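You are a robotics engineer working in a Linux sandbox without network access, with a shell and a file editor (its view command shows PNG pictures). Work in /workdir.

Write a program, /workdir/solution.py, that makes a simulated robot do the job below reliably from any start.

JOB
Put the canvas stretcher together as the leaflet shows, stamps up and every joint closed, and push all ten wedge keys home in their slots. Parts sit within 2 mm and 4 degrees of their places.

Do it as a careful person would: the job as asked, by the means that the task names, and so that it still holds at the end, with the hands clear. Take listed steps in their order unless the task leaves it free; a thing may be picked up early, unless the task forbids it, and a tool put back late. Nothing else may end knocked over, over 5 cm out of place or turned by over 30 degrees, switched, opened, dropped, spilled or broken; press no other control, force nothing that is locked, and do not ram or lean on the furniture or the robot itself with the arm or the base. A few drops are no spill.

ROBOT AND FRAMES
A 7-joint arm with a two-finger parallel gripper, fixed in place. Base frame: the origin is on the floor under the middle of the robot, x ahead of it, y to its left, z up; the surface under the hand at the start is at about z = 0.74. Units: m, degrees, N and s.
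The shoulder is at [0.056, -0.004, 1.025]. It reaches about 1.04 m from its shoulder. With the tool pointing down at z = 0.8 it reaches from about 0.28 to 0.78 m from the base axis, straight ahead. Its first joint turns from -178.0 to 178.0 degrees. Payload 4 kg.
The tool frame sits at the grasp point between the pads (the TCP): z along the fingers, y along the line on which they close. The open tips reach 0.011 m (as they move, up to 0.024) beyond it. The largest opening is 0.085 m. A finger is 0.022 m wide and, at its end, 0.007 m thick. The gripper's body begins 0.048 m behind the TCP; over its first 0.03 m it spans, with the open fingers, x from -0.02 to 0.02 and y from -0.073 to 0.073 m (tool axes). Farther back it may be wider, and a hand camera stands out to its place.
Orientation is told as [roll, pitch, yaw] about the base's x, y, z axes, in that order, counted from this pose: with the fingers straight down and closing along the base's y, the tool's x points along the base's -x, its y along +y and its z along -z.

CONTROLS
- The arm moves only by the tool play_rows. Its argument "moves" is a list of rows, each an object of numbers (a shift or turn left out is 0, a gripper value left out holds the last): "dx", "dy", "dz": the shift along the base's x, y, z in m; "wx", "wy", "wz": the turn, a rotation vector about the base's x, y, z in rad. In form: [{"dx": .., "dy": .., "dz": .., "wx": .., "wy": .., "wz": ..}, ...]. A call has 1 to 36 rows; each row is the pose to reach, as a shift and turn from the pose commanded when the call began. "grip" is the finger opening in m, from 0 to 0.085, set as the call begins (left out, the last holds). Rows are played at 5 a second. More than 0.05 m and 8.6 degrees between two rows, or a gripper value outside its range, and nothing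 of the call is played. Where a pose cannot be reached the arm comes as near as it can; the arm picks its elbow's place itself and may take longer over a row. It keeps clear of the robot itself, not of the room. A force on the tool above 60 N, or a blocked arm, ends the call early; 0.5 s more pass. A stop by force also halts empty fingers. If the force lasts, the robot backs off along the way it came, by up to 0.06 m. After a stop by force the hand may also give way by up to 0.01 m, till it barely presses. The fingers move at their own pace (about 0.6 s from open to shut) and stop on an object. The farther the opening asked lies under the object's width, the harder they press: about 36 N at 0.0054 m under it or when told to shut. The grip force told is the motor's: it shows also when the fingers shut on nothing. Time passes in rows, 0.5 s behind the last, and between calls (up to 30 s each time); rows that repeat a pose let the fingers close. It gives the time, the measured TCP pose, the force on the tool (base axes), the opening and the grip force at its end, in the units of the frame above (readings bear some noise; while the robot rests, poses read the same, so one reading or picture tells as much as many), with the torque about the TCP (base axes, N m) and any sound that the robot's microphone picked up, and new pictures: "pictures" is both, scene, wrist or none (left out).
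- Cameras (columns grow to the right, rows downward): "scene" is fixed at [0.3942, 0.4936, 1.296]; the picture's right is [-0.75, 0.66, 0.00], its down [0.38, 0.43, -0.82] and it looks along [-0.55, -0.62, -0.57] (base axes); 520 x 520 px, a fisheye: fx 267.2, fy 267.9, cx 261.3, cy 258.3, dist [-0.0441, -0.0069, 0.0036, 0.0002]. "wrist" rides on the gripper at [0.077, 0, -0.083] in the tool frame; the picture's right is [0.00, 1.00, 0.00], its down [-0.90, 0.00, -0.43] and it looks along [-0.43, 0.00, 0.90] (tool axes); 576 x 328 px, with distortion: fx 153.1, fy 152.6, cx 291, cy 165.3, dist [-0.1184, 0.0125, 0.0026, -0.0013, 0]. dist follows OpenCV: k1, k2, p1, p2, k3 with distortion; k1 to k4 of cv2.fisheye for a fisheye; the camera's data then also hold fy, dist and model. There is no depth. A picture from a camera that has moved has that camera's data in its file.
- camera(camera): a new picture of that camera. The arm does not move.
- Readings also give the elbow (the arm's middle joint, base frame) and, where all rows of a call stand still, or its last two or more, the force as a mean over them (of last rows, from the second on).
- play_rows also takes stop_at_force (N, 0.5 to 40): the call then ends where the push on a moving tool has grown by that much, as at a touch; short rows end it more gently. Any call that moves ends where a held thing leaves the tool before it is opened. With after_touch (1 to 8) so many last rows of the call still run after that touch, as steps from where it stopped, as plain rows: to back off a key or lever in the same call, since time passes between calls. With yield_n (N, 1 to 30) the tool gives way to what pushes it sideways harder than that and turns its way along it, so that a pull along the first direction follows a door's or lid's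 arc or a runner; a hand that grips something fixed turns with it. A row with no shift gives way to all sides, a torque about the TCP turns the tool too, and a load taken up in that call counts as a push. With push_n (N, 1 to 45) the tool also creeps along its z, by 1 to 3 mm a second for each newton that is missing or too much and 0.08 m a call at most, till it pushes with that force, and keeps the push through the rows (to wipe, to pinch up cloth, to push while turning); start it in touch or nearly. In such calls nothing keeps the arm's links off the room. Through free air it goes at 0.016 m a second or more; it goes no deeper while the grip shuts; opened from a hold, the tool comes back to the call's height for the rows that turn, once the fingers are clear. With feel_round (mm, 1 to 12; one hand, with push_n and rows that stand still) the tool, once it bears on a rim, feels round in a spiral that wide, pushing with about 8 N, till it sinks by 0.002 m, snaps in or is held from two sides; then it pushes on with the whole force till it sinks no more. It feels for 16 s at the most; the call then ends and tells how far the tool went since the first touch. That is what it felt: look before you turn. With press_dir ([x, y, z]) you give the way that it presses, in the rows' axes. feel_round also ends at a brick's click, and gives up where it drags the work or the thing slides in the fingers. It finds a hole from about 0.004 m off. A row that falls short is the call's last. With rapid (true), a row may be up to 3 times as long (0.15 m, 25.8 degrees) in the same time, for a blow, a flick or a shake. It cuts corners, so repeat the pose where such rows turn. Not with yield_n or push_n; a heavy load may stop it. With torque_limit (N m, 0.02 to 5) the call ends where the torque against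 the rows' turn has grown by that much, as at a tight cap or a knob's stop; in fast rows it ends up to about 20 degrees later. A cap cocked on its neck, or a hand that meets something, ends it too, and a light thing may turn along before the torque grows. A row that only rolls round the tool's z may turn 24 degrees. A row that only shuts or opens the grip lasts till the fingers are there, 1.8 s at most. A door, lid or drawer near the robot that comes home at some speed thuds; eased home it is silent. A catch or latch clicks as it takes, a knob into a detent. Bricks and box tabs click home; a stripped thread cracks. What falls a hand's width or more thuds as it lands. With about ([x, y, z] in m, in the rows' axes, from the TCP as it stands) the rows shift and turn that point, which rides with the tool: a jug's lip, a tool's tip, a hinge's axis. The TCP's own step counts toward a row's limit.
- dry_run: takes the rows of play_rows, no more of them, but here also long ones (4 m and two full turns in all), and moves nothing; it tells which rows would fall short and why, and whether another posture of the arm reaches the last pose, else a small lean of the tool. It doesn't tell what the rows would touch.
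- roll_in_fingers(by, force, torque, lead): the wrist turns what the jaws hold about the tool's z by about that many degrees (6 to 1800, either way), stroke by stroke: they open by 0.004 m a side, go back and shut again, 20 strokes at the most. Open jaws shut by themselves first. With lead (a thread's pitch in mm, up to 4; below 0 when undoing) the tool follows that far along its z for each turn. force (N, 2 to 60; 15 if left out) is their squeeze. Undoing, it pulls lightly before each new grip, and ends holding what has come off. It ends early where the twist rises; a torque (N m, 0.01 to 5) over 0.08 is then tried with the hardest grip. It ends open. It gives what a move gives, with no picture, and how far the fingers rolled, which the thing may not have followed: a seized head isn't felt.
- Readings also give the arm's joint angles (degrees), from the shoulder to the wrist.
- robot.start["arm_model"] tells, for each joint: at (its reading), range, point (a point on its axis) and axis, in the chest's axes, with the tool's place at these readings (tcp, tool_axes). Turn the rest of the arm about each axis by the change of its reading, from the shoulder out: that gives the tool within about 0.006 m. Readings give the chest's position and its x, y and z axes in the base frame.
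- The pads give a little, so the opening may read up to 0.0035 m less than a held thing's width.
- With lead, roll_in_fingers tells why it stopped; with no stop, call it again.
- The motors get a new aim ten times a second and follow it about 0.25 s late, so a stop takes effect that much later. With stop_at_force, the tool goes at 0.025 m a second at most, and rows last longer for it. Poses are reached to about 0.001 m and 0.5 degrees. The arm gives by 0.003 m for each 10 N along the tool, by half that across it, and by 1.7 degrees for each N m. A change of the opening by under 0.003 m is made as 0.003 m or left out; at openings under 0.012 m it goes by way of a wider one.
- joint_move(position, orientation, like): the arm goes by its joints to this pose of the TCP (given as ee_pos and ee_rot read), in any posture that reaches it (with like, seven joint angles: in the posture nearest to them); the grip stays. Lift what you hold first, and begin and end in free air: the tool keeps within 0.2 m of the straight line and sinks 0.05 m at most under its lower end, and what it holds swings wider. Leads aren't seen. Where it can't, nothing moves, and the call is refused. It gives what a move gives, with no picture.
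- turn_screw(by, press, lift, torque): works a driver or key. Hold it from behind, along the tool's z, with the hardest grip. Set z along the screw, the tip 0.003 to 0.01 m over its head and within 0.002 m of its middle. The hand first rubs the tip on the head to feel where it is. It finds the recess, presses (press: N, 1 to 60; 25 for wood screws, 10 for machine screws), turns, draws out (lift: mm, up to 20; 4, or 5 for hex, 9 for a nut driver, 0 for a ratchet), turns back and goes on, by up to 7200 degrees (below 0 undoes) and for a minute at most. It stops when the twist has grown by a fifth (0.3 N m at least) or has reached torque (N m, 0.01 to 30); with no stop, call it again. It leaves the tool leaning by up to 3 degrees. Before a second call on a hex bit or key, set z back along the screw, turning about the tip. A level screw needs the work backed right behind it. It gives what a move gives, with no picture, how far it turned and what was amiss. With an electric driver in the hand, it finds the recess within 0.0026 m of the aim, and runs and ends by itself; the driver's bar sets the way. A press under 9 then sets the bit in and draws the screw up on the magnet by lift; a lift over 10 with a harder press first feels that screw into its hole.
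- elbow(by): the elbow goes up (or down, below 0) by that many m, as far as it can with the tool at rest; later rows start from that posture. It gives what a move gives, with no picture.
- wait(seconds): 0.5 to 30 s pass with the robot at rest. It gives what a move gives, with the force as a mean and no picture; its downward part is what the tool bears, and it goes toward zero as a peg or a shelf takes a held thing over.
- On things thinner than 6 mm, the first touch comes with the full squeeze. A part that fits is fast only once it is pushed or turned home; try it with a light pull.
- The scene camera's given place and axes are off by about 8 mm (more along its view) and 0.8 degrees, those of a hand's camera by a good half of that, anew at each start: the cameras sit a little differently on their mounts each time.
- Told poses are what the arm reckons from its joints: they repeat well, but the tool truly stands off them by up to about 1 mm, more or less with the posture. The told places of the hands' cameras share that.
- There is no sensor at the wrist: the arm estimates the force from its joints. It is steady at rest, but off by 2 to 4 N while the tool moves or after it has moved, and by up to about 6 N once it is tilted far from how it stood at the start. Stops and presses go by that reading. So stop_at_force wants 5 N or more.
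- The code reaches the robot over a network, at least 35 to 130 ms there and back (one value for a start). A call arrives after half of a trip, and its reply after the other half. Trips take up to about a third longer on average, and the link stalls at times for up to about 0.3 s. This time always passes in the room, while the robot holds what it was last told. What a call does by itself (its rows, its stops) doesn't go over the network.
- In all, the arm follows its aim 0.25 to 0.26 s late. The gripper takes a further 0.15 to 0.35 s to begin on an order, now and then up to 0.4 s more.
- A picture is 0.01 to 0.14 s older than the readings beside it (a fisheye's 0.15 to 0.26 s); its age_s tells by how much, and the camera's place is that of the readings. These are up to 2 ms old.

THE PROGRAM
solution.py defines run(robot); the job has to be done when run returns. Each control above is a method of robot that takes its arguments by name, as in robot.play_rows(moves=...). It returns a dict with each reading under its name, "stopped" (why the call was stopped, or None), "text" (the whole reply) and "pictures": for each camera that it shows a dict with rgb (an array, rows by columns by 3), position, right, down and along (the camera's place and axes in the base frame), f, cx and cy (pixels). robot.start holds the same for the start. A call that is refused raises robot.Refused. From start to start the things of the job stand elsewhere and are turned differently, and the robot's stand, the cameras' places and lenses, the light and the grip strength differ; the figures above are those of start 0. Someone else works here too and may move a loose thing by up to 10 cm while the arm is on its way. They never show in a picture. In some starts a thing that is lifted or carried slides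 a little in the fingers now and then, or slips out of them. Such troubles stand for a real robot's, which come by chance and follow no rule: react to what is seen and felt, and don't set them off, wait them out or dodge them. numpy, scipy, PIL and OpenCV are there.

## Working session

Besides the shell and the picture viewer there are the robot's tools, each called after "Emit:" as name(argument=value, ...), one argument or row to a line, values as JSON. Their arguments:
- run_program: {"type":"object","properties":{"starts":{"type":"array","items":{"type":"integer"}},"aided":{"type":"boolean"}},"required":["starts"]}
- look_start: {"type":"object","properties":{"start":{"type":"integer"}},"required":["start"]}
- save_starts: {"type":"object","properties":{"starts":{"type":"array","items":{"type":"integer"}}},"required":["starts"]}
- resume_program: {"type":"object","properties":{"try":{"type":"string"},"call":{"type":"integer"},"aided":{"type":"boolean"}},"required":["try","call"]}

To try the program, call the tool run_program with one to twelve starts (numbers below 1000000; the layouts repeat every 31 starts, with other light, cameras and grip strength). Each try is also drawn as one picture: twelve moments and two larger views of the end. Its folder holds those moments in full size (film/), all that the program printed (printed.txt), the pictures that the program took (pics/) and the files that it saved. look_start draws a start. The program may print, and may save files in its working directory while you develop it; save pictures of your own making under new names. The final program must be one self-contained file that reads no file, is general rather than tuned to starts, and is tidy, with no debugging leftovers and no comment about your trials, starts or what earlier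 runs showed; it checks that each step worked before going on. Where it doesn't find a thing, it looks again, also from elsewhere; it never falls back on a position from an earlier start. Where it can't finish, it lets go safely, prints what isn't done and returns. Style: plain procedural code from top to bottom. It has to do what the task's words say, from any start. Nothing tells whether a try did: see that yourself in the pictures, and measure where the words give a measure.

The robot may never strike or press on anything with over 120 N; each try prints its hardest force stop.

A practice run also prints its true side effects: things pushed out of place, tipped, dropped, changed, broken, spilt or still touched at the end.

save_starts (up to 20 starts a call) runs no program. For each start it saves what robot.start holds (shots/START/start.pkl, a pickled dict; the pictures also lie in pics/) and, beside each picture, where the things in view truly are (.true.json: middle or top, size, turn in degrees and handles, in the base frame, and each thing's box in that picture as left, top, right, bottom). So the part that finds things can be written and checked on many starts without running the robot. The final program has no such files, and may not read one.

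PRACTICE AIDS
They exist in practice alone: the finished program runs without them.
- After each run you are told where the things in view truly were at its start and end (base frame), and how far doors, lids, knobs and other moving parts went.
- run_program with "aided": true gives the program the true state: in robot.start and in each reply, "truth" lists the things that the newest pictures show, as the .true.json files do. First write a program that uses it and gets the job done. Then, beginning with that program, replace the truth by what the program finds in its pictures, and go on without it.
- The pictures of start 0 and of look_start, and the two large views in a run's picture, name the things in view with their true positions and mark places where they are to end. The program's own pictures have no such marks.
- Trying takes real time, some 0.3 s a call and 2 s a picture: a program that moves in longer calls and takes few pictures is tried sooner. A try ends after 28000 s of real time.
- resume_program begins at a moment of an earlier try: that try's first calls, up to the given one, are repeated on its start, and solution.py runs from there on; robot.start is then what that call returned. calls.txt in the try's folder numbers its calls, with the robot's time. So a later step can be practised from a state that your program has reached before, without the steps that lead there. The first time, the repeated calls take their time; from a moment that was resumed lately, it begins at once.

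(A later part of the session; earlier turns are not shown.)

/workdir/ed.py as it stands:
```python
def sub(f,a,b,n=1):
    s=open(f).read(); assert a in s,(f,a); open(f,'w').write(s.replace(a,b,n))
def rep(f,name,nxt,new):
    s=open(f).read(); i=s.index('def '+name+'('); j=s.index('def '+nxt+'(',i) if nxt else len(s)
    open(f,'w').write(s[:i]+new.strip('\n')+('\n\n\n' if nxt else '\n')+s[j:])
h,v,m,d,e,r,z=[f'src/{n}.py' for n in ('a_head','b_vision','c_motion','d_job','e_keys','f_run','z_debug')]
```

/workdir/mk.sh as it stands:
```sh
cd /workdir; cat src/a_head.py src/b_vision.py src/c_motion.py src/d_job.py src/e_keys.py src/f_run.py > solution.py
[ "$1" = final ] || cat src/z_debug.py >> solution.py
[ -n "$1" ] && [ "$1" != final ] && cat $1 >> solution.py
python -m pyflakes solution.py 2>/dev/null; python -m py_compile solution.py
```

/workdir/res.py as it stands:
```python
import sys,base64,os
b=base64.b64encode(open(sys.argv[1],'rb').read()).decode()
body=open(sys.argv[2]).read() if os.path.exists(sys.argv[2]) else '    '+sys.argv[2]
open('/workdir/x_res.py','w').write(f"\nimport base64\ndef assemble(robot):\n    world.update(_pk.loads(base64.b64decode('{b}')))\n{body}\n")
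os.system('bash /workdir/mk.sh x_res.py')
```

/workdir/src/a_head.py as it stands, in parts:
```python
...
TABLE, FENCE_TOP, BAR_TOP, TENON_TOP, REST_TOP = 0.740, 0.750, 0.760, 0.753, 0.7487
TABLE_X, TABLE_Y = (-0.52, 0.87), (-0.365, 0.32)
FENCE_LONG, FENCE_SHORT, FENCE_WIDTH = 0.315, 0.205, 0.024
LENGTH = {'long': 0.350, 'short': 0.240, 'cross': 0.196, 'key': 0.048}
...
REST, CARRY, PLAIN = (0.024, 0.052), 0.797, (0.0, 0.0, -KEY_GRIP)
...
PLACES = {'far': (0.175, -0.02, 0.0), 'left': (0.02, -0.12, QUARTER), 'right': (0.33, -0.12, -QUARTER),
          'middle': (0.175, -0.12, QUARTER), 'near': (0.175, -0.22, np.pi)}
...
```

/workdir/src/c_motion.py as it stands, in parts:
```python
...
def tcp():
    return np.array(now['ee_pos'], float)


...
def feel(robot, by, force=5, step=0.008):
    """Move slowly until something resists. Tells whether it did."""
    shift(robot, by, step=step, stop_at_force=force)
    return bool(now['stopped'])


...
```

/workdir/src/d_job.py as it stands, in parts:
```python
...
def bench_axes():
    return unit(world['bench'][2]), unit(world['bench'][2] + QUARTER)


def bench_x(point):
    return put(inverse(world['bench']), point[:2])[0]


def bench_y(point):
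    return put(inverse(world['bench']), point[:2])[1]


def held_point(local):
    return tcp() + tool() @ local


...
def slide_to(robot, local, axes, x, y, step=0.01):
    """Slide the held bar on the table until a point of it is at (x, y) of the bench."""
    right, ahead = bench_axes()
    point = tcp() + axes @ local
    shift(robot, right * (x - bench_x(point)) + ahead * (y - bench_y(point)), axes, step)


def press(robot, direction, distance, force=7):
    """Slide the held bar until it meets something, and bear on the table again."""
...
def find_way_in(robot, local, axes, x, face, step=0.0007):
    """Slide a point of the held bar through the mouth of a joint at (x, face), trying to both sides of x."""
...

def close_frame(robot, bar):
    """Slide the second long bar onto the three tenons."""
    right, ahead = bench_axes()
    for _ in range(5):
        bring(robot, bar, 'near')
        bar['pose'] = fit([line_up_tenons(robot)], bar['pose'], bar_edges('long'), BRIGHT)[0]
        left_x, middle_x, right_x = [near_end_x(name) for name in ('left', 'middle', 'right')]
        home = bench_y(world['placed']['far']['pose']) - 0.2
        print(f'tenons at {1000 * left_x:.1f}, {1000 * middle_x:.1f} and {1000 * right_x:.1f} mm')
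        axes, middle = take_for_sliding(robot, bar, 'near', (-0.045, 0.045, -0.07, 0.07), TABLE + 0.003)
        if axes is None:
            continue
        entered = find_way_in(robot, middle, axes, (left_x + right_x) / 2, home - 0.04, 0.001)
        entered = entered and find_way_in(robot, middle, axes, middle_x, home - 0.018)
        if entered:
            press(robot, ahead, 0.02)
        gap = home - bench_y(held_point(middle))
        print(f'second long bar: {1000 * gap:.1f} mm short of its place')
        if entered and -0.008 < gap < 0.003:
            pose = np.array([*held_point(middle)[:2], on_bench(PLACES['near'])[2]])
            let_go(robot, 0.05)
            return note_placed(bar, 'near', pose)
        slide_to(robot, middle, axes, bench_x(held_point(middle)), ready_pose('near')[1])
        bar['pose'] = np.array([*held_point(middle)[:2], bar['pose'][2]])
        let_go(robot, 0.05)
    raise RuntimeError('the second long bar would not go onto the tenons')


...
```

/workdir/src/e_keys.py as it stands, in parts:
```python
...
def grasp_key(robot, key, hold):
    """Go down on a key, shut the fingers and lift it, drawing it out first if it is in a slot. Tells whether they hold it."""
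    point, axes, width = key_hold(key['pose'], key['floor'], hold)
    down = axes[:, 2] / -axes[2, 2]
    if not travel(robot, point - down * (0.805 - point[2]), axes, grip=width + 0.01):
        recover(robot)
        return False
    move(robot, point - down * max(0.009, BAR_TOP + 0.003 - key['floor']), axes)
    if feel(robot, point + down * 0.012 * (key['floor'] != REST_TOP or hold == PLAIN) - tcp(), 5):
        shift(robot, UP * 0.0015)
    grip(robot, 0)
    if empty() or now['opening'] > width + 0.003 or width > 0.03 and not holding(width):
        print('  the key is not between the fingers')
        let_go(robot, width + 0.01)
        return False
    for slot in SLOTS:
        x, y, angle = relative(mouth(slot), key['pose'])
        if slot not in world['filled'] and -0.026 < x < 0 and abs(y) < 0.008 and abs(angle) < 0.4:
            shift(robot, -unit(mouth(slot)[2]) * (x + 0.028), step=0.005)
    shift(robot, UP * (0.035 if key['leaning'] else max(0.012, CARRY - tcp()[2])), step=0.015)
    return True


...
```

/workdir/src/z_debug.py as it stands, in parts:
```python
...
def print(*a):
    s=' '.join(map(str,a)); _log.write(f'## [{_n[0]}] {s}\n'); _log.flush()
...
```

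View /workdir/v/w.png

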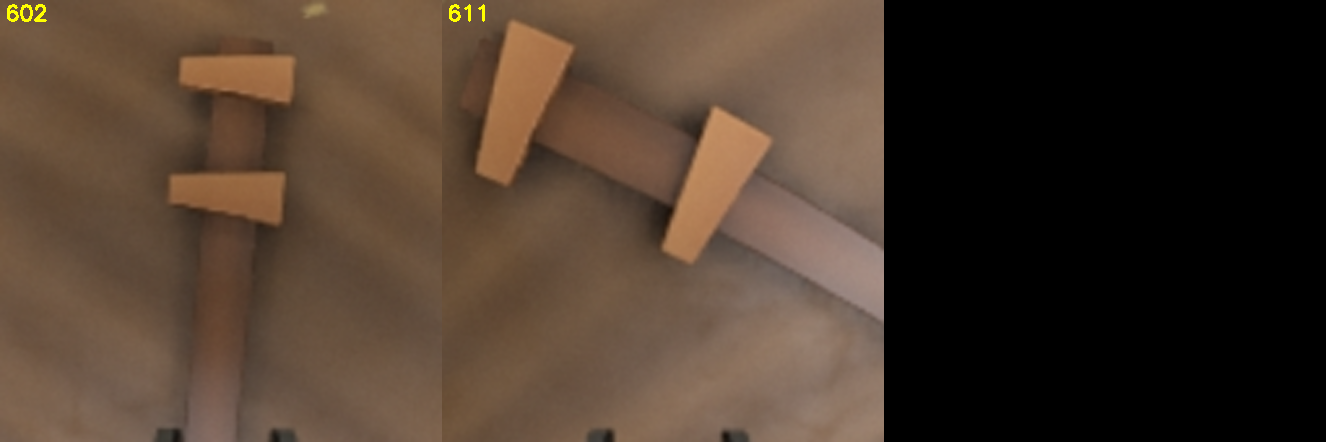

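```bash
cd /workdir && cp -r src src_bak4 && python - <<'E'
from ed import *
sub(h,"FENCE_LONG, FENCE_SHORT, FENCE_WIDTH = 0.315, 0.205, 0.024","FENCE_LONG, FENCE_SHORT, FENCE_WIDTH = 0.320, 0.210, 0.024")
sub(e,"""    if feel(robot, point + down * 0.012 * (key['floor'] != REST_TOP or hold == PLAIN) - tcp(), 5):
""","""    over_floor = key['floor'] != REST_TOP or hold == PLAIN or width < 0.03 and abs(hold[2]) < 0.01
    if feel(robot, point + down * 0.012 * over_floor - tcp(), 5):
""")
sub(d,"""        entered = entered and find_way_in(robot, middle, axes, middle_x, home - 0.018)
        if entered:
            press(robot, ahead, 0.02)
        gap = home - bench_y(held_point(middle))
        print(f'second long bar: {1000 * gap:.1f} mm short of its place')
        if entered and -0.008 < gap < 0.003:
""","""        entered = entered and find_way_in(robot, middle, axes, middle_x, home - 0.018)
        if entered and pass_the_fence(robot, middle, axes, home):
""")
sub(d,'''def close_frame(robot, bar):''','''def pass_the_fence(robot, middle, axes, home):
    """Press the held second long bar home, far enough to the right for its end to pass the fence's end. Tells whether it is."""
    lane = max(bench_x(held_point(middle)), PLACES['near'][0] + 0.001)
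    for aside in (0, 0.0015, 0.003):
        slide_to(robot, middle, axes, lane + aside, home - 0.0135)
        press(robot, bench_axes()[1], 0.02)
        gap = home - bench_y(held_point(middle))
        print(f'second long bar: {1000 * gap:.1f} mm short of its place')
        if gap < 0.003:
            return gap > -0.008
    return False


def close_frame(robot, bar):''')
sub(d,'''    """Slide the second long bar onto the three tenons."""
    right, ahead = bench_axes()
''','''    """Slide the second long bar onto the three tenons."""
''')
E
grep -n "FENCE_LONG\|FENCE_SHORT" src/*.py | cut -c1-170; python res.py runs/029_start44/w_0173_close_frame.pkl "close_frame(robot, world['bars'][0]); tighten(robot)"
```

```text
src/a_head.py:15:FENCE_LONG, FENCE_SHORT, FENCE_WIDTH = 0.320, 0.210, 0.024
src/a_head.py:102:    return [(on_bench(((FENCE_LONG - w) / 2, w / 2, 0)), FENCE_LONG + w, w), (on_bench((-w / 2, -FENCE_SHORT / 2, 0)), w, FENCE_SHORT)]
src/b_vision.py:313:    a, b, w, z = FENCE_LONG - 0.01, FENCE_SHORT - 0.01, FENCE_WIDTH, FENCE_TOP
```

Emit:
resume_program(
  try="029_start44",
  call=173,
  aided=true,
)

```text
start 44: the program ran to its end; ended at 346 s after 67 calls; force stops 0; side effects: none; picture: runs/030_start44/film.png
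truly, at the start (base frame, m): short stretcher bar middle [0.519, -0.065, 0.75], turned -26.0 degrees; short stretcher bar middle [0.298, -0.334, 0.75], turned 25.0 degrees; crossbar middle [0.678, 0.103, 0.75], turned 119.0 degrees; long stretcher bar middle [0.256, -0.554, 0.75], turned -47.0 degrees; wedge key middle [0.602, 0.053, 0.751], turned 121.0 degrees; wedge key middle [0.629, 0.008, 0.751], turned 121.0 degrees; wedge key middle [0.656, -0.036, 0.751], turned 121.0 degrees; wedge key middle [0.061, -0.528, 0.751], turned -52.0 degrees; wedge key middle [0.683, -0.081, 0.751], turned 121.0 degrees; wedge key middle [0.093, -0.57, 0.751], turned -52.0 degrees; wedge key middle [0.71, -0.125, 0.751], turned 121.0 degrees; wedge key middle [0.125, -0.611, 0.751], turned -52.0 degrees; long stretcher bar middle [0.46, -0.346, 0.75], turned -135.0 degrees; key rest middle [0.658, -0.035, 0.744], turned -149.0 degrees
truly, at the end (base frame, m): short stretcher bar middle [0.499, -0.166, 0.75], turned -45.0 degrees; short stretcher bar middle [0.28, -0.385, 0.75], turned 135.0 degrees; crossbar middle [0.39, -0.276, 0.75], turned 135.0 degrees; long stretcher bar middle [0.319, -0.205, 0.75], turned 45.0 degrees; wedge key middle [0.602, 0.053, 0.751], turned 121.0 degrees; wedge key middle [-0.002, -0.446, 0.751], turned -52.0 degrees; wedge key middle [0.629, 0.008, 0.751], turned 121.0 degrees; wedge key middle [0.029, -0.487, 0.751], turned -52.0 degrees; wedge key middle [0.656, -0.036, 0.751], turned 121.0 degrees; wedge key middle [0.061, -0.528, 0.751], turned -52.0 degrees; wedge key middle [0.683, -0.081, 0.751], turned 121.0 degrees; wedge key middle [0.093, -0.57, 0.751], turned -52.0 degrees; wedge key middle [0.71, -0.125, 0.751], turned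 121.0 degrees; wedge key middle [0.125, -0.611, 0.751], turned -52.0 degrees; long stretcher bar middle [0.46, -0.346, 0.75], turned -135.0 degrees; leaflet middle [0.616, -0.453, 0.873], turned -126.0 degrees
## [66] done: the frame is closed and all ten keys are home
```

```bash
cd /workdir && grep -v "^   T" runs/030_start44/log.txt | sed -n '40,62p' | cut -c1-200; grep "^##" runs/030_start44/log.txt | tail -4; cat src/b_vision.py | sed -n 1,405p
```

```text
35 301.2 shift<find_way_in<close_frame<g d=[1.3, -1.5, 0.0] [0.3381, -0.1587, 0.7652] [-0.1, -7.0, -134.7] F[-3.7, -0.4, 2.5] op0.04 [-37, 36, -18, 127, 41, 26, 28]  
36 302.0 shift<find_way_in<close_frame<g d=[1.5, -1.3, 0.0] [0.3399, -0.1605, 0.7651] [-0.1, -7.0, -135.1] F[-3.0, -0.6, 2.1] op0.04 [-37, 36, -18, 127, 41, 26, 28]  
37 302.8 shift<find_way_in<close_frame<g d=[1.4, -1.4, 0.0] [0.3412, -0.1615, 0.7652] [-0.1, -7.0, -135.2] F[-4.6, -0.5, 1.8] op0.04 [-37, 36, -18, 126, 40, 27, 29]  
38 303.5 shift<find_way_in<close_frame<g d=[1.4, -1.4, 0.0] [0.343, -0.1633, 0.7652] [-0.1, -7.0, -135.1] F[-2.3, 0.0, 1.0] op0.04 [-37, 36, -18, 126, 40, 27, 29]  
39 304.3 shift<slide_to<pass_the_fence<close_frame d=[-2.6, -0.8, 0.0] [0.3398, -0.164, 0.7652] [0.1, -6.7, -135.1] F[0.3, 0.3, 2.4] op0.04 [-38, 36, -18, 127, 41, 26, 29]  
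40 305.9 shift<feel<press<pass_the_fence d=[14.1, -14.2, 0.0] [0.3506, -0.1741, 0.765] [-0.3, -6.5, -135.1] F[-2.8, 1.4, 1.5] op0.04 [-40, 37, -20, 124, 40, 29, 31] stopped in row 3: the force on the 
41 306.6 shift<press<pass_the_fence<close_frame d=[-0.0, -0.0, -0.8] [0.3505, -0.174, 0.765] [0.1, -6.5, -135.2] F[-3.5, 0.8, 3.1] op0.04 [-40, 37, -20, 124, 41, 28, 30]  
42 307.6 shift<feel<press<pass_the_fence d=[5.7, -5.7, 0.0] [0.3506, -0.1741, 0.7649] [-0.2, -6.6, -135.2] F[-3.4, 1.8, 4.1] op0.04 [-40, 37, -20, 124, 40, 29, 30] stopped in row 1: the force on the t
43 308.4 shift<press<pass_the_fence<close_frame d=[-0.0, -0.0, -0.8] [0.3506, -0.1741, 0.7649] [-0.2, -6.6, -135.2] F[-3.8, 1.9, 7.0] op0.04 [-40, 37, -20, 124, 40, 29, 30]  
## [43] second long bar: -0.5 mm short of its place
44 310.6 grip<let_go<close_frame<g d=[0.0, 0.0, 0.0] [0.3506, -0.1741, 0.7649] [-0.2, -6.6, -135.2] F[-2.4, 0.4, -0.2] op0.0505 [-40, 37, -20, 124, 40, 29, 30]  
45 311.5 shift<let_go<close_frame<g d=[2.5, 2.4, 30.0] [0.3535, -0.1715, 0.7931] [-0.1, -6.5, -135.1] F[-2.8, -1.0, 0.8] op0.0505 [-43, 34, -24, 123, 36, 33, 34]  
46 312.2 shift<rise<let_go<close_frame d=[0.0, 0.0, 21.9] [0.3527, -0.1719, 0.8156] [-0.1, -6.6, -135.2] F[-0.8, -0.7, 0.7] op0.0505 [-45, 31, -27, 122, 33, 37, 37]  
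47 315.4 travel<push<tighten<g d=[-64.0, -5.8, -10.6] [0.2892, -0.1782, 0.805] [0.0, 0.1, 135.1] F[-0.6, -0.1, 0.1] op0.0 [-42, 24, -5, 133, 6, 21, -13]  
48 316.1 shift<move<push<tighten d=[-0.5, 0.5, -17.2] [0.2889, -0.177, 0.787] [0.1, 0.0, 135.3] F[-0.7, -0.9, 1.1] op0.0 [-41, 28, -4, 134, 7, 17, -14]  
49 317.5 shift<feel<push<tighten d=[-0.2, -0.7, -20.2] [0.2885, -0.1772, 0.7673] [0.1, 0.0, 135.3] F[-1.9, -0.6, 2.9] op0.0 [-40, 31, -3, 135, 8, 12, -14]  
50 320.7 shift<feel<push<tighten d=[24.7, -24.8, 0.0] [0.2956, -0.1852, 0.7677] [0.2, -0.7, 135.4] F[-2.4, 1.1, 1.1] op0.0 [-41, 32, -3, 133, 7, 15, -14] stopped in row 13: the force on the tool chang
51 321.4 shift<push<tighten<g d=[-2.8, 2.8, -0.0] [0.2928, -0.1828, 0.7672] [0.4, -0.2, 134.8] F[-1.4, 0.8, -0.3] op0.0 [-40, 32, -2, 134, 7, 14, -14]  
52 322.4 shift<rise<push<tighten d=[0.0, 0.0, 47.8] [0.2932, -0.1825, 0.8154] [0.4, -0.1, 134.8] F[-2.4, -1.4, -0.4] op0.0 [-42, 23, -5, 132, 6, 24, -13]  
53 326.3 travel<push<tighten<g d=[-43.6, -233.7, -10.4] [0.2493, -0.417, 0.805] [-0.2, 0.0, 45.2] F[-2.2, 0.6, 0.2] op0.0 [-54, 38, 17, 103, -16, 40, -53]  
54 327.1 shift<move<push<tighten d=[0.3, 0.8, -17.2] [0.2502, -0.415, 0.7871] [-0.1, 0.0, 44.9] F[-2.8, -0.1, 3.0] op0.0 [-54, 40, 16, 104, -17, 38, -53]  
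55 328.4 shift<feel<push<tighten d=[-0.6, -1.2, -20.3] [0.2486, -0.4168, 0.7669] [0.0, 0.0, 45.0] F[-2.3, -0.7, 0.3] op0.0 [-55, 42, 16, 104, -18, 35, -52]  
56 331.9 shift<feel<push<tighten d=[24.8, 24.7, 0.0] [0.2579, -0.4073, 0.7671] [-0.1, 0.5, 44.6] F[-4.2, -2.3, 1.8] op0.0 [-52, 42, 16, 105, -19, 34, -54] stopped in row 15: the force on the tool chan
## [43] second long bar: -0.5 mm short of its place
## [66]   far [-0.  0.  0.] left [ 0.   0.2 -0.2] right [-0.  -0.5 -0.2] middle [ 0.   0.4 -0.2] near [ 0.5 -0.8 -0. ]
## [66] frame: the worst bar is 0.6 mm from its place
## [66] done: the frame is closed and all ten keys are home


# ---------------------------------------------------------------- pictures

def make_view(picture):
    u, _, vt = np.linalg.svd(np.array([picture['right'], picture['down'], picture['along']], float).T)
    return {'axes': u @ vt, 'position': np.array(picture['position'], float), 'dist': picture['dist'],
            'f': np.array([picture['f'], picture['fy']]), 'c': np.array([picture['cx'], picture['cy']]),
            'rgb': np.asarray(picture['rgb'], np.float32)}


def camera_place(view, mount):
    return view['position'] + view['axes'] @ mount[:3]


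def project(view, points, mount=None):
    """Pixels of points in the hand camera, with the error of its mount taken out."""
    mount = world['mount'] if mount is None else mount
    d = (points - camera_place(view, mount)) @ view['axes'] @ Rotation.from_rotvec(mount[3:6]).as_matrix()
    z = np.maximum(d[..., 2], 1e-3)
    a, b = np.clip(d[..., 0] / z, -3, 3), np.clip(d[..., 1] / z, -3, 3)
    k1, k2, p1, p2, k3 = view['dist']
    r2 = a * a + b * b
    g = 1 + r2 * (k1 + r2 * (k2 + r2 * k3))
    return np.stack([a * g + 2 * p1 * a * b + p2 * (r2 + 2 * a * a),
                     b * g + p1 * (r2 + 2 * b * b) + 2 * p2 * a * b], -1) * view['f'] + view['c']


def in_sight(view, pixels, past_fingers=False):
    """Which pixels lie in the picture and are not hidden by the fingers."""
    u, v = pixels[..., 0], pixels[..., 1]
    side = np.abs(u - view['c'][0])
    limit = view['c'][1] + np.where(past_fingers & (side < 11), 60, 11 + np.clip(side - 100, 0, 100) * 0.4)
    return (side < 250) & (v > 3) & (v < limit)


def plan_points(pose, size, step, z):
    x, y = [(np.arange(n) - (n - 1) / 2) * step for n in (int(size[0] / step), int(size[1] / step))]
    return put(pose, np.stack([*np.meshgrid(x, y), np.full((len(y), len(x)), z)], -1))


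def plan_view(views, pose, size, step, z):
    """The plane at height z seen from straight above, as the logarithm of its colours."""
    points = plan_points(pose, size, step, z)
    total, weights = np.zeros(points.shape), np.zeros(points.shape[:2])
    for view in views:
        pixels = project(view, points).astype(np.float32)
        seen = in_sight(view, pixels).astype(np.uint8)
        fade = np.minimum(cv2.distanceTransform(seen, cv2.DIST_L2, 3), 15) ** 2
        weight = fade / ((points - view['position']) ** 2).sum(-1) ** 6
        total += weight[..., None] * np.log(cv2.remap(view['rgb'], pixels, None, cv2.INTER_LINEAR) + 6)
        weights += weight
    return {'log': total / np.maximum(weights, 1e-12)[..., None], 'seen': weights > 0,
            'pose': np.array(pose, float), 'step': step, 'points': points}


# ---------------------------------------------------------------- finding things by their shape

def match(plan, colour, pairs, angles, contrast):
    """Score a shape at every place and angle.

    The shape is a list of pairs of boxes (x, y, length, width), one inside it and one just
    outside. A pair counts fully where the inner box exceeds the outer by the given contrast.
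    Returns the best score and angle for each place."""
    step = plan['step']
    feature = np.where(plan['seen'], plan['log'] @ colour / contrast, 0).astype(np.float32)
    h, w = feature.shape
    pad = int(max(abs(b[0]) + abs(b[1]) for pair in pairs for b in pair) / step) + 2
    best, best_angle = np.full((h, w), -1, np.float32), np.zeros((h, w))
    for angle in angles:
        c, s = np.cos(angle - plan['pose'][2]), np.sin(angle - plan['pose'][2])
        cols, rows = int(w * abs(c) + h * abs(s)) + 2, int(w * abs(s) + h * abs(c)) + 2
        turn = np.array([[c, s], [-s, c]])
        warp = np.c_[turn, np.array([cols - 1, rows - 1]) / 2 - turn @ [(w - 1) / 2, (h - 1) / 2]]
        padded = warp + [[0, 0, pad], [0, 0, pad]]
        image = cv2.warpAffine(feature, padded, (cols + 2 * pad, rows + 2 * pad))
        seen = cv2.warpAffine(plan['seen'].astype(np.float32), padded, image.shape[::-1])
        means = {}
        for size in {b[2:] for pair in pairs for b in pair}:
            kernel = tuple(2 * int(side / step / 2) + 1 for side in size)
            means[size] = np.where(cv2.blur(seen, kernel) > 0.999, cv2.blur(image, kernel), np.float32(np.nan))
        terms = []
        for pair in pairs:
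            corners = [(pad + round(b[1] / step), pad + round(b[0] / step), b[2:]) for b in pair]
            inner, outer = [means[size][r:r + rows, q:q + cols] for r, q, size in corners]
            terms.append(np.tanh(np.fmax(inner - outer, np.float32(-0.1))))
        score = 0.7 * sum(terms) / len(terms) + 0.3 * np.minimum.reduce(terms)
        score = cv2.warpAffine(score, warp, (w, h), flags=cv2.INTER_LINEAR | cv2.WARP_INVERSE_MAP)
        best_angle[score > best] = angle
        best = np.maximum(best, score)
    return best, best_angle


def peaks(plan, score, angle, least):
    rows, cols = np.nonzero((score >= cv2.dilate(score, np.ones((7, 7)))) & (score > least))
    return sorted(((float(score[r, c]), np.array([*plan['points'][r, c, :2], wrap(angle[r, c])]))
                   for r, c in zip(rows, cols)), key=lambda found: -found[0])


def bar_pairs(kind):
    length, width = LENGTH[kind], WIDTH[kind]
    span = 0.16 if kind == 'cross' else length
    piece = span / 4
    pairs = [((x * piece, side * (width / 2 - 0.006), piece, 0.007), (x * piece, side * (width / 2 + 0.008), piece, 0.007))
             for x in (-1.5, -0.5, 0.5, 1.5) for side in (-1, 1)]
    return pairs + 2 * [((end * (length / 2 - 0.009), 0, 0.009, 0.016), (end * (length / 2 + 0.009), 0, 0.009, 0.016))
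                        for end in (-1, 1)]


def key_half_width(x):
    return (WIDTH['key'] + KEY_TIP) / 4 - x * (WIDTH['key'] - KEY_TIP) / 2 / LENGTH['key']


def key_pairs(margin, stations=(-0.018, 0.0, 0.018), ends=(-1, 1)):
    pairs = [((x, side * (key_half_width(x) - margin), 0.01, margin), (x, side * (key_half_width(x) + margin), 0.01, margin))
             for x in stations for side in (-1, 1)]
    return pairs + [((end * (0.024 - margin), 0, margin, 0.009), (end * (0.024 + margin), 0, margin, 0.009))
                    for end in ends]


def upright_key_pairs():
    pairs = [((x, 0, 0.012, 0.003), (x, side * 0.009, 0.012, 0.004)) for x in (-0.015, 0.0, 0.015) for side in (-1, 1)]
    return pairs + [((end * 0.018, 0, 0.006, 0.003), (end * 0.032, 0, 0.006, 0.003)) for end in (-1, 1)]


def fence_pairs():
    w = FENCE_WIDTH
    pairs = [((x, w / 2, 0.07, 0.012), (x, w / 2 + side * 0.021, 0.07, 0.008))
             for x in (0.05, 0.12, 0.19, 0.26) for side in (-1, 1)]
    return pairs + [((-w / 2, -y, 0.012, 0.05), (-w / 2 + side * 0.021, -y, 0.008, 0.05))
                    for y in (0.04, 0.10, 0.16) for side in (-1, 1)]


def keep_apart(candidates):
    """The best of the candidates that do not overlap one another."""
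    kept = []
    for part in sorted(candidates, key=lambda p: -p['score']):
        line = spine(part['kind'], part['pose'])
        if all(part_distance(other, line).min() > 0.004 for other in kept):
            kept.append(part)
    return kept


def on_table(points):
    """Which points lie on the table and off the leaflet."""
    p = put(inverse(world['bench']), points)
    left, right, front = world['leaflet']
    return ((p[..., 0] > TABLE_X[0]) & (p[..., 0] < TABLE_X[1]) & (p[..., 1] > TABLE_Y[0]) & (p[..., 1] < TABLE_Y[1])
            & ~((p[..., 0] > left) & (p[..., 0] < right) & (p[..., 1] > front)))


def against_table(plan, pose, length, width):
    """The colour of a patch compared with that of the table around it."""
    distance = box_distance(pose, length, width, plan['points'])
    inside, around = plan['seen'] & (distance < 0), plan['seen'] & (distance > 0.012) & (distance < 0.05)
    if not inside.any() or not around.any():
        return np.zeros(3)
    return np.median(plan['log'][inside], 0) - np.median(plan['log'][around], 0)


def find_bars(views, pose, size):
    plan = plan_view(views, pose, size, 0.003, BAR_TOP - 0.003)
    found = []
    for kind in ('long', 'short', 'cross'):
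        score, angle = match(plan, BRIGHT, bar_pairs(kind), np.radians(np.arange(0, 180, 2)), 0.4)
        found += [{'kind': kind, 'pose': p, 'score': s}
                  for s, p in peaks(plan, score * on_table(plan['points']), angle, 0.42)]
    return [bar for bar in keep_apart(found) if on_table(spine(bar['kind'], bar['pose'])).mean() > 0.8]


def behind(plan, eye, z):
    """Where the rays from an eye through the points of a plan meet the plane at height z."""
    return eye + (plan['points'] - eye) * (z - eye[2]) / (plan['points'][0, 0, 2] - eye[2])


def cover_stray_wood(view, bar):
    """The pose at which a bar best covers the wood that no other part accounts for.

    Also returns its score there and at its noted pose: 1 on such wood, 0.1 on other parts, -0.5 on the bare table."""
    step, length, width = 0.003, LENGTH[bar['kind']], WIDTH[bar['kind']]
    plan = plan_view([view], bar['pose'], (length + 0.3, 0.45), step, BAR_TOP + 0.01)
    known = obstacle_distance(behind(plan, view['position'], BAR_TOP), bar) < 0.004
    table = plan['seen'] & on_table(behind(plan, view['position'], TABLE))
    if (table & ~known).sum() < 100:
        return bar['pose'], 0.0, 0.0
    level = plan['log'] @ YELLOWISH
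    wood = np.clip((level - np.median(level[table & ~known]) - 0.3) / 0.3, 0, 1)
    gain = (table * (wood * np.where(known, 0.6, 1.5) - 0.5)).astype(np.float32)
    grid = plan_points((0, 0, 0), (2 * (int(length / step / 2) + 4.6) * step,) * 2, step, 0)
    distance = np.linalg.norm(plan['points'][..., :2] - bar['pose'][:2], axis=-1)
    options = []
    for turn in np.radians(np.arange(-90, 90, 2)):
        kernel = np.clip(0.5 - box_distance((0, 0, turn), length, width, grid) / (2 * step), 0, 1).astype(np.float32)
        score = cv2.filter2D(gain, -1, kernel / kernel.sum(), borderType=cv2.BORDER_CONSTANT)
        likely = score - 0.3 * distance - 0.03 * abs(turn)
        best = np.unravel_index(likely.argmax(), likely.shape)
        options.append((likely[best], np.array([*plan['points'][best][:2], bar['pose'][2] + turn]), float(score[best])))
    return *max(options, key=lambda option: option[0])[1:], float(gain[part_distance(bar, plan['points']) < 0].mean())


def paint_out_frame(plan, eye, slots):
    """Give the joined bars and the keys in these slots the colour of the table, but not the redder things on the bars."""
    distance = np.min([part_distance(bar, plan['points']) for bar in world['placed'].values()] + [np.ones(plan['seen'].shape)], 0)
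    wood, table = plan['seen'] & (distance < -0.004), plan['seen'] & (distance > 0.012) & (distance < 0.08)
    if wood.sum() > 50 and table.sum() > 50:
        red = plan['log'] @ REDDISH
        pale = np.clip((np.percentile(red[wood], 30) + 0.17 - red) / 0.08, 0, 1) * (distance < 0.01)
        out = LENGTH['key'] - KEY_DEPTH
        for slot in slots:
            there = behind(plan, eye, TABLE + slot[2] + KEY_THICK / 2)
            pale[box_distance(compose(mouth(slot), (-out / 2, 0, 0)), out, WIDTH['key'] - 0.002, there) < 0.0035] = 1
        plan['log'] += pale[..., None] * (np.median(plan['log'][table], 0) - plan['log'])


def find_keys(views, pose, size, step, z, ignored_slots):
    """Keys that lie flat and, in a fine enough picture, those that stand on an edge."""
    plan = plan_view(views, pose, size, step, z)
    paint_out_frame(plan, views[-1]['position'], ignored_slots)
    found = []
    for upright, pairs in [(False, key_pairs(2 * step))] + [(True, upright_key_pairs())] * (step < 0.002):
        score, angle = match(plan, ORANGE, pairs, np.radians(np.arange(0, 180 if upright else 360, 5)), 0.35)
        found += [{'kind': 'key', 'pose': p, 'score': s - 0.1 * upright, 'upright': upright, 'tried': []}
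                  for s, p in peaks(plan, score * on_table(plan['points']), angle, 0.33)[:120]]
    keys = []
    for key in keep_apart(found):
        red, green, blue = against_table(plan, key['pose'], 0.04, 0.004 if key['upright'] else 0.012)
        if green < 0.5 and red > -0.4 and red - blue > 0.06 + 0.22 * (red < 0):
            keys.append(key)
    return keys


def note_fence(views, least):
    """Note where the fence is, if the pictures show it at least that well. Tells whether they do."""
    plan = plan_view(views, (0.35, 0, 0), (1.1, 1.7), 0.004, FENCE_TOP)
    score, angle = match(plan, BLUISH, fence_pairs(), np.radians(np.arange(-190, 10, 2)), 0.35)
    for s, pose in peaks(plan, score, angle, least):
        x, y = put(inverse(pose), SHOULDER[:2])
        if -0.15 < x < 0.5 and -0.8 < y < -0.38:
            print('  fence score', round(s, 2), np.round(pose, 3))
            world['bench'] = fit(views, pose, fence_edges(), BLUISH, (4, 3, 2), oblique=1)[0]
            return True
    return False


def find_leaflet(views):
    """Left and right end and front of the leaflet's foot, in the bench frame."""
    plan = plan_view(views, on_bench((0.175, 0.0, 0)), (1.1, 0.5), 0.004, TABLE)
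    local = put(inverse(world['bench']), plan['points'])
    change = plan['log'] - np.median(plan['log'][plan['seen'] & (local[..., 1] < 0.03)], 0)
    paper = plan['seen'] & (change @ BLUISH > 0.17) & (change @ BRIGHT > 0.2) & (local[..., 1] > 0.032)
    paper = cv2.morphologyEx(paper.astype(np.uint8), cv2.MORPH_OPEN, np.ones((3, 3)))
    count, labels, stats, _ = cv2.connectedComponentsWithStats(cv2.morphologyEx(paper, cv2.MORPH_CLOSE, np.ones((7, 7))))
    if count < 2 or stats[1:, cv2.CC_STAT_AREA].max() < 1000:
        return -0.15, 0.5, 0.03
    points = local[labels == 1 + stats[1:, cv2.CC_STAT_AREA].argmax()]
    front = points[:, 1].min()
    foot = points[points[:, 1] < front + 0.06]
    return foot[:, 0].min(), foot[:, 0].max(), front


def find_arrow(view, pose):
    """How well the stamp's arrow shows on a bar of this pose, and how far it lies along the bar from its place."""
    step = 0.0005
    plan = plan_view([view], compose(pose, (ARROW, 0, 0)), (0.028, 0.026), step, BAR_TOP)
    if not plan['seen'].all():
        return 0.0, 0.0
    ink = (np.median(plan['log'][..., 0]) - plan['log'][..., 0]).astype(np.float32)
    arrow = np.zeros((32, 25), np.float32)
    cv2.fillPoly(arrow, [np.array([(3, 26), (21, 26), (12, 5)])], 1.0)
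    arrow = cv2.GaussianBlur(arrow, (0, 0), 1.5)
    arrow -= arrow.mean()
    scores = cv2.matchTemplate(ink, arrow, cv2.TM_CCORR).max(0) / (arrow ** 2).sum()
    k = np.clip(scores.argmax(), 1, len(scores) - 2)
    before, top, after = scores[k - 1:k + 2]
    k = k + np.clip(0.5 * (before - after) / (before - 2 * top + after - 1e-9), -1, 1)
    return float(top), float((k - (len(scores) - 1) / 2) * step)


def stamp_side(view, pose):
    """Above zero if the stamp's arrow points to the pose's -y side, below zero if to the other."""
    one, other = [find_arrow(view, compose(pose, (0, 0, turn)))[0] for turn in (0, np.pi)]
    return (one - other) / max(one, other, 0.1) if one and other else 0.0


# ---------------------------------------------------------------- measuring things by their edges

def edges(lines, spacing=0.003):
    """Sample points (x, y, z, outward x, outward y) of lines (x0, y0, x1, y1, z) that run anticlockwise."""
    samples = []
    for x0, y0, x1, y1, z in lines:
        length = np.hypot(x1 - x0, y1 - y0)
        for t in np.linspace(0.002, length - 0.002, max(4, int(length / spacing))) / length:
            samples.append((x0 + t * (x1 - x0), y0 + t * (y1 - y0), z, (y1 - y0) / length, (x0 - x1) / length))
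    return np.array(samples)


def bar_edges(kind, sides='both', ends=True):
    a, b = LENGTH[kind] / 2, WIDTH[kind] / 2
    body, end, z = (a, b, BAR_TOP) if kind == 'long' else (BODY / 2, b - 0.004 * (kind == 'cross'), TENON_TOP)
    lines = [(body, b, -body, b, BAR_TOP)] * (sides != 'inner') + [(-body, -b, body, -b, BAR_TOP)] * (sides != 'outer')
    shape = edges(lines, 0.004)
    return np.vstack([shape, edges([(a, -end, a, end, z), (-a, end, -a, -end, z)], 0.0015)]) if ends else shape


def key_edges(z, rear=-0.024, tip=0.024):
    a, b = key_half_width(rear), key_half_width(tip)
    lines = [(rear, -a, tip, -b, z), (tip, b, rear, a, z)]
    lines += [(tip, -b, tip, b, z)] * (tip == 0.024) + [(rear, a, rear, -a, z)] * (rear == -0.024)
    return edges(lines, 0.001)


def fence_edges():
    a, b, w, z = FENCE_LONG - 0.01, FENCE_SHORT - 0.01, FENCE_WIDTH, FENCE_TOP
    return edges([(0, 0, a, 0, z), (a, w, -w, w, z), (-w, w, -w, -b, z), (0, -b, 0, 0, z)], 0.004)


def find_edges(view, pose, shape, colour, reach, oblique):
    """For each sample of the shape, the steepest fall of the colour within reach pixels, going outward.

    An edge whose side face the camera sees is less sure and gets the weight oblique."""
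    points = put(pose, shape[:, :3])
    outward = put((0, 0, pose[2]), np.c_[shape[:, 3:], np.zeros(len(shape))])
    pixels = project(view, points)
    along = project(view, points + 1e-4 * np.cross(UP, outward)) - pixels
    normal = along[:, ::-1] * (1, -1) / (np.linalg.norm(along, axis=1, keepdims=True) + 1e-12)
    normal *= np.sign((normal * (project(view, points + 1e-4 * outward) - pixels)).sum(1))[:, None]
    offsets = np.arange(-reach - 1, reach + 1.01, 0.25)
    probe = pixels[:, None] + offsets[None, :, None] * normal[:, None]
    hue_only = colour.sum() == 0
    image = (np.log(view['rgb'] + 6) if hue_only else view['rgb']) @ colour
    profile = map_coordinates(image, [probe[..., 1], probe[..., 0]], order=3, mode='nearest')
    fall = profile[:, :-6] - profile[:, 6:]
    index = np.arange(len(shape))
    k = np.clip(fall.argmax(1), 1, fall.shape[1] - 2)
    before, top, after = fall[index, k - 1], fall[index, k], fall[index, k + 1]
    offset = offsets[3:-3][k] + 0.125 * np.clip((before - after) / (before - 2 * top + after - 1e-9), -2, 2)
    strong = top > (0.08 if hue_only else 0.1 * profile.mean(1))
    to_camera = camera_place(view, world['mount']) - points
    weight = np.where((to_camera * outward).sum(1) < 0.02 * to_camera[:, 2], 1.0, oblique)
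    weight = weight * strong * (np.abs(offset) < reach) * in_sight(view, pixels, colour is ORANGE)
    use = weight > 0
    return shape[use, :3], (pixels + offset[:, None] * normal)[use], normal[use], weight[use]


def edge_errors(view, pose, found, mount):
    points, pixels, normal, weight = found
    return (((project(view, put(pose, points), mount) - pixels) * normal).sum(1) + mount[6]) * weight


def fit(views, pose, shape, colour, reaches=(5, 3, 2), oblique=0.15):
    """Refine a pose by the shape's edges. Also returns the share of the edges that agree with it.

    Colours bleed over their edges, by a number of pixels that is fitted along with the pose."""
    start, scale = np.array([*pose, 0.0]), np.array([0.001, 0.001, 0.01, 0.1])
    x = start.copy()

    def misses(p):
        mount = world['mount'] + np.eye(7)[6] * p[3] * (colour is not BRIGHT)
        return np.concatenate([edge_errors(v, p[:3], f, mount) for v, f in zip(views, found)])
    for reach in reaches:
        found = [find_edges(view, x[:3], shape, colour, reach, oblique) for view in views]
        x = least_squares(lambda p: np.append(misses(p), 0.03 * (p - start) / scale), x,
                          loss='cauchy', f_scale=0.15 * reach, x_scale=scale).x
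    agree = np.abs(misses(x)) < np.concatenate([f[3] for f in found])
    return x[:3], float(agree.sum() / max(1, len(shape)) / len(views))


def sweep(view, pose, shape):
    """The pose at which a bright shape's edges show best, among those shifted sideways and turned a little."""
    shape = shape[in_sight(view, project(view, put(pose, shape[:, :3])))]
    if not len(shape):
        return pose
    poses = np.array([compose(pose, (0, y, angle)) for y in np.arange(-0.021, 0.022, 0.0015) for angle in np.arange(-0.1, 0.11, 0.01)])
    shades = []
    for side in (-0.002, 0.002):
        points = np.tile(shape[:, :3] + side * np.c_[shape[:, 3:], np.zeros(len(shape))], (len(poses), 1, 1))
        pixels = project(view, put(poses.T[..., None], points))
        shades.append(np.log(map_coordinates(view['rgb'] @ BRIGHT, [pixels[..., 1], pixels[..., 0]], order=1, mode='nearest') + 6))
    return poses[np.tanh((shades[0] - shades[1]) / 0.5).mean(1).argmax()]


def fit_mount(views, bars):
    """Find how the hand camera sits on its mount from bars seen from several places and sides.

    The mount is a shift, a turn, and the pixels by which bright things look wider."""
    x = np.concatenate([world['mount']] + [bar['pose'] for bar in bars])
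    start = x.copy()
    scale = np.array([0.004] * 3 + [0.008] * 3 + [0.2] + [0.01, 0.01, 0.05] * len(bars))
    for reach in (9, 6, 4, 3, 2, 2):
        world['mount'], found = x[:7], []
        for view in views:
            each = [find_edges(view, pose, bar_edges(bar['kind']), BRIGHT, reach, 0.1)
                    for bar, pose in zip(bars, x[7:].reshape(-1, 3))]
            owner = np.repeat(np.arange(len(bars)), [len(f[3]) for f in each])
            found.append((view, owner, [np.concatenate(column) for column in zip(*each)]))

        def errors(y):
            return np.concatenate([edge_errors(v, y[7:].reshape(-1, 3)[owner].T, f, y[:7]) for v, owner, f in found]
                                  + [0.3 * (y - start) / scale])
        x = least_squares(errors, x, loss='cauchy', f_scale=0.2 * reach, x_scale=scale, max_nfev=12).x
    world['mount'] = x[:7]
    sure = errors(x)[:-len(x)][np.concatenate([f[3] for _, _, f in found]) == 1]
    for bar, pose in zip(bars, x[7:].reshape(-1, 3)):
        bar['pose'] = pose
    return len(sure), float(np.median(np.abs(sure))) if len(sure) else 9.0
```

```bash
cd /workdir && cp -r src src_bak5 && grep -n "print(" src/[a-f]_*.py | cut -c1-200; cat mk.sh; sed -n '/^def free_bar/,/^def track_bar/p;/^def grope_bar/,/^def free_bar/p' src/d_job.py; cat sm.py
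```

```text
src/b_vision.py:239:            print('  fence score', round(s, 2), np.round(pose, 3))
src/c_motion.py:65:        print('  stopped:', now['stopped'])
src/c_motion.py:207:    print(f'  drawing the {"key" if part["kind"] == "key" else "bar"} into the open')
src/d_job.py:55:        print('camera mount', np.round(world['mount'], 4), count, round(error, 2))
src/d_job.py:68:        print('  fence', np.round(relative(world['bench'], pose) * (1000, 1000, 57.3), 1), round(share, 2))
src/d_job.py:92:        print(f'  {kind} bar at', np.round(bar['pose'], 4), f'edges {share:.2f} stamp {side:.2f}')
src/d_job.py:105:        print('  spot', np.round(seen, 3), round(score, 2))
src/d_job.py:113:                    print('  spot other', np.round(seen, 3), round(score, 2), round(before, 2))
src/d_job.py:171:    print('  check', np.round(relative(bar['pose'], pose) * (1000, 1000, 57.3), 1), round(share, 2), len(shape))
src/d_job.py:184:        print('  the bar has been moved')
src/d_job.py:192:        print('  the bar is not between the fingers')
src/d_job.py:225:        print('  the bar has slipped out')
src/d_job.py:228:        print('  the bar cannot be laid down there')
src/d_job.py:318:    print('  grope', round(now['opening'], 4))
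src/d_job.py:336:    print(f'  top {top:.4f} tips {tips:.4f}')
src/d_job.py:340:            print('  lifting the bar off what it lies on')
src/d_job.py:368:        print(f'laying a {bar["kind"]} bar aside')
src/d_job.py:472:    print(f'first long bar: {1000 * x:.1f} and {1000 * y:.1f} mm from the corner, {np.degrees(angle):.2f} degrees')
src/d_job.py:522:        print(f'  the tenon missed at {1000 * (lane - x):.1f} mm')
src/d_job.py:536:            print('the first long bar has left the corner')
src/d_job.py:551:        print(f'{name} bar: {1000 * gap:.1f} mm short of its place')
src/d_job.py:581:        print(f'the free end of the {name} bar is {1000 * errors[name]:.1f} mm out of line')
src/d_job.py:594:        print(f'second long bar: {1000 * gap:.1f} mm short of its place')
src/d_job.py:607:        print(f'tenons at {1000 * left_x:.1f}, {1000 * middle_x:.1f} and {1000 * right_x:.1f} mm')
src/d_job.py:642:    print('  ' + ' '.join(f'{n} {np.round(relative(compose(frame, PLACES[n]), b["pose"]) * (1000, 1000, 57.3), 1)}' for n, b in world['placed'].items()))
src/d_job.py:656:        print(f'frame: the worst bar is {1000 * frame_error():.1f} mm from its place')
src/e_keys.py:32:                print('  key at', np.round([*seen['pose'], floor], 4), f'shape {seen["score"]:.2f} edges {share:.2f} over {least:.2f}', 'upright' * seen['upright'])
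src/e_keys.py:116:        print('  the key is not between the fingers')
src/e_keys.py:132:    print('  tipping the key over')
src/e_keys.py:159:    print('  the key has slipped out')
src/e_keys.py:257:    print(f'  in the hand: {1000 * x:.1f} and {1000 * y:.1f} mm, {np.degrees(angle):.1f} degrees off, edges {share:.2f}')
src/e_keys.py:290:    print(f'  swing {1000 * aside:.1f} mm, edges {share:.2f}')
src/e_keys.py:304:        print(f'  {1000 * (z - TABLE):.1f} mm high the key is {1000 * x:.1f} mm in, {1000 * y:.1f} aside')
src/e_keys.py:370:        print(f'  pinched to {1000 * now["opening"]:.1f} mm')
src/e_keys.py:381:            print('  there is no key in the slot')
src/e_keys.py:384:        print(f'  key {1000 * out:.1f} mm short of home, {1000 * error[1]:.1f} mm aside, {np.degrees(error[2]):.1f} degrees')
src/e_keys.py:425:        print('  hold', hold and np.round(hold, 3), 'leaning' * int(key['leaning']))
src/e_keys.py:445:                print(f'key {SLOTS.index(slot) + 1}')
src/f_run.py:23:    print('bench', np.round(world['bench'], 4), 'leaflet', np.round(world['leaflet'], 3), len(world['keys']), 'keys')
src/f_run.py:52:        print('done: the frame is closed and all ten keys are home')
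src/f_run.py:54:        print(f'not done: {trouble}; {len(world["placed"])} of 5 bars are joined and {len(world["filled"])} of 10 keys are in')
cd /workdir; cat src/a_head.py src/b_vision.py src/c_motion.py src/d_job.py src/e_keys.py src/f_run.py > solution.py
[ "$1" = final ] || cat src/z_debug.py >> solution.py
[ -n "$1" ] && [ "$1" != final ] && cat $1 >> solution.py
python -m pyflakes solution.py 2>/dev/null; python -m py_compile solution.py
def grope_bar(robot, bar, hold, top):
    """Go down by feel, with the fingers wide, on a bar whose place is known only roughly. Tells whether they hold it."""
    point, axes = hold_pose(bar['pose'], hold)
    down = axes[:, 2] / -axes[2, 2]
    width, opening = hold[3], hold[3] + 0.024
    rise(robot, top + 0.05)
    travel(robot, point - down * (top + 0.025 - hold[4]), axes, grip=opening)
    if feel(robot, point - tcp(), 6):
        shift(robot, UP * 0.006)
    grip(robot, 0)
    print('  grope', round(now['opening'], 4))
    if -0.004 < now['opening'] - width < 0.008:
        return True
    let_go(robot, opening)
    return False


def free_bar(robot, bar):
def free_bar(robot, bar):
    """Lift a bar off what it has fallen on or, if the fingers can't get at it, draw it away. Tells whether it was there."""
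    length, width = LENGTH[bar['kind']], WIDTH[bar['kind']]
    top = feel_top(robot, bar)
    on_another = any(part_distance(other, bar['pose'][:2]) < 0 for other in other_bars(bar))
    if top < BAR_TOP + (0.006 if on_another else -0.005):
        rise(robot, 0.85)
        return False
    strip = patch(bar['pose'], 0.03, width + 0.044)
    floor = min(level for level in (TABLE, FENCE_TOP, REST_TOP + KEY_THICK, BAR_TOP) if room_for(bar, strip, level).min() > 0)
    tips = max(floor + 0.0025, top - 0.03)
    print(f'  top {top:.4f} tips {tips:.4f}')
    if top > tips + 0.005:
        goal, hold = way_aside(bar, height=tips, offsets=(0,))
        if grope_bar(robot, bar, hold, top):
            print('  lifting the bar off what it lies on')
            carry_bar(robot, bar, goal, hold)
            return True
        feel_top(robot, bar)
    draw_clear(robot, bar, patch(bar['pose'], length, width), (0.035, 0.06))
    bar['mishaps'] = 1
    return True


def track_bar(robot, bar):
import sys,glob,re
for d in sorted(glob.glob(f'runs/{sys.argv[1]}*')):
    print('=====',d)
    L=[l[3:].rstrip() for l in open(d+'/log.txt') if l.startswith('##') or l.startswith('  File') or 'Error' in l]
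    out=[]
    for l in L:
        if len(sys.argv)<3:
            m=re.search(r'swing (\S+) mm, edges (\S+)',l)
            if m and abs(float(m[1]))<1.0 and float(m[2])>0.6: continue
            m=re.search(r'high the key is (\S+) mm in',l)
            if m and (2.3<float(m[1])<6 or float(m[1])>11.5): continue
            m=re.search(r'key (\S+) mm short of home, \S+ mm aside, (\S+) deg',l)
            if m and float(m[1])<1.0 and abs(float(m[2]))<2.5: continue
            m=re.search(r'in the hand: (\S+) and \S+ mm, (\S+) degrees off, edges (\S+)',l)
            if m and abs(float(m[1]))<2.5 and abs(float(m[2]))<3 and float(m[3])>0.7: continue
            m=re.search(r'key at .*0.7487\] shape (\S+) edges (\S+)',l)
            if m and float(m[1])>0.7 and float(m[2])>0.7: continue
            m=re.search(r'bar at .* edges (\S+) stamp (\S+)',l)
            if m and float(m[1])>0.7 and abs(float(m[2]))>0.3: continue
            m=re.search(r'check \[ *\S+ +(\S+) .*\] (\S+) \d+',l)
            if m and abs(float(m[1]))<2 and float(m[2])>0.55: continue
            if re.search(r'\]   far \[',l) or re.search(r'pinched to 6[78]',l): continue
        l=re.sub(r' +',' ',l).replace(' mm short of home,','s').replace(' mm aside,','a').replace(' degrees','').replace('mm high the key is','h').replace('; the commanded pose is now the measured one','').replace(' mm short of its place','s').replace('the worst bar is ','').replace(' mm from its place','')
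        out.append(l[:150])
    print(' | '.join(out))
```

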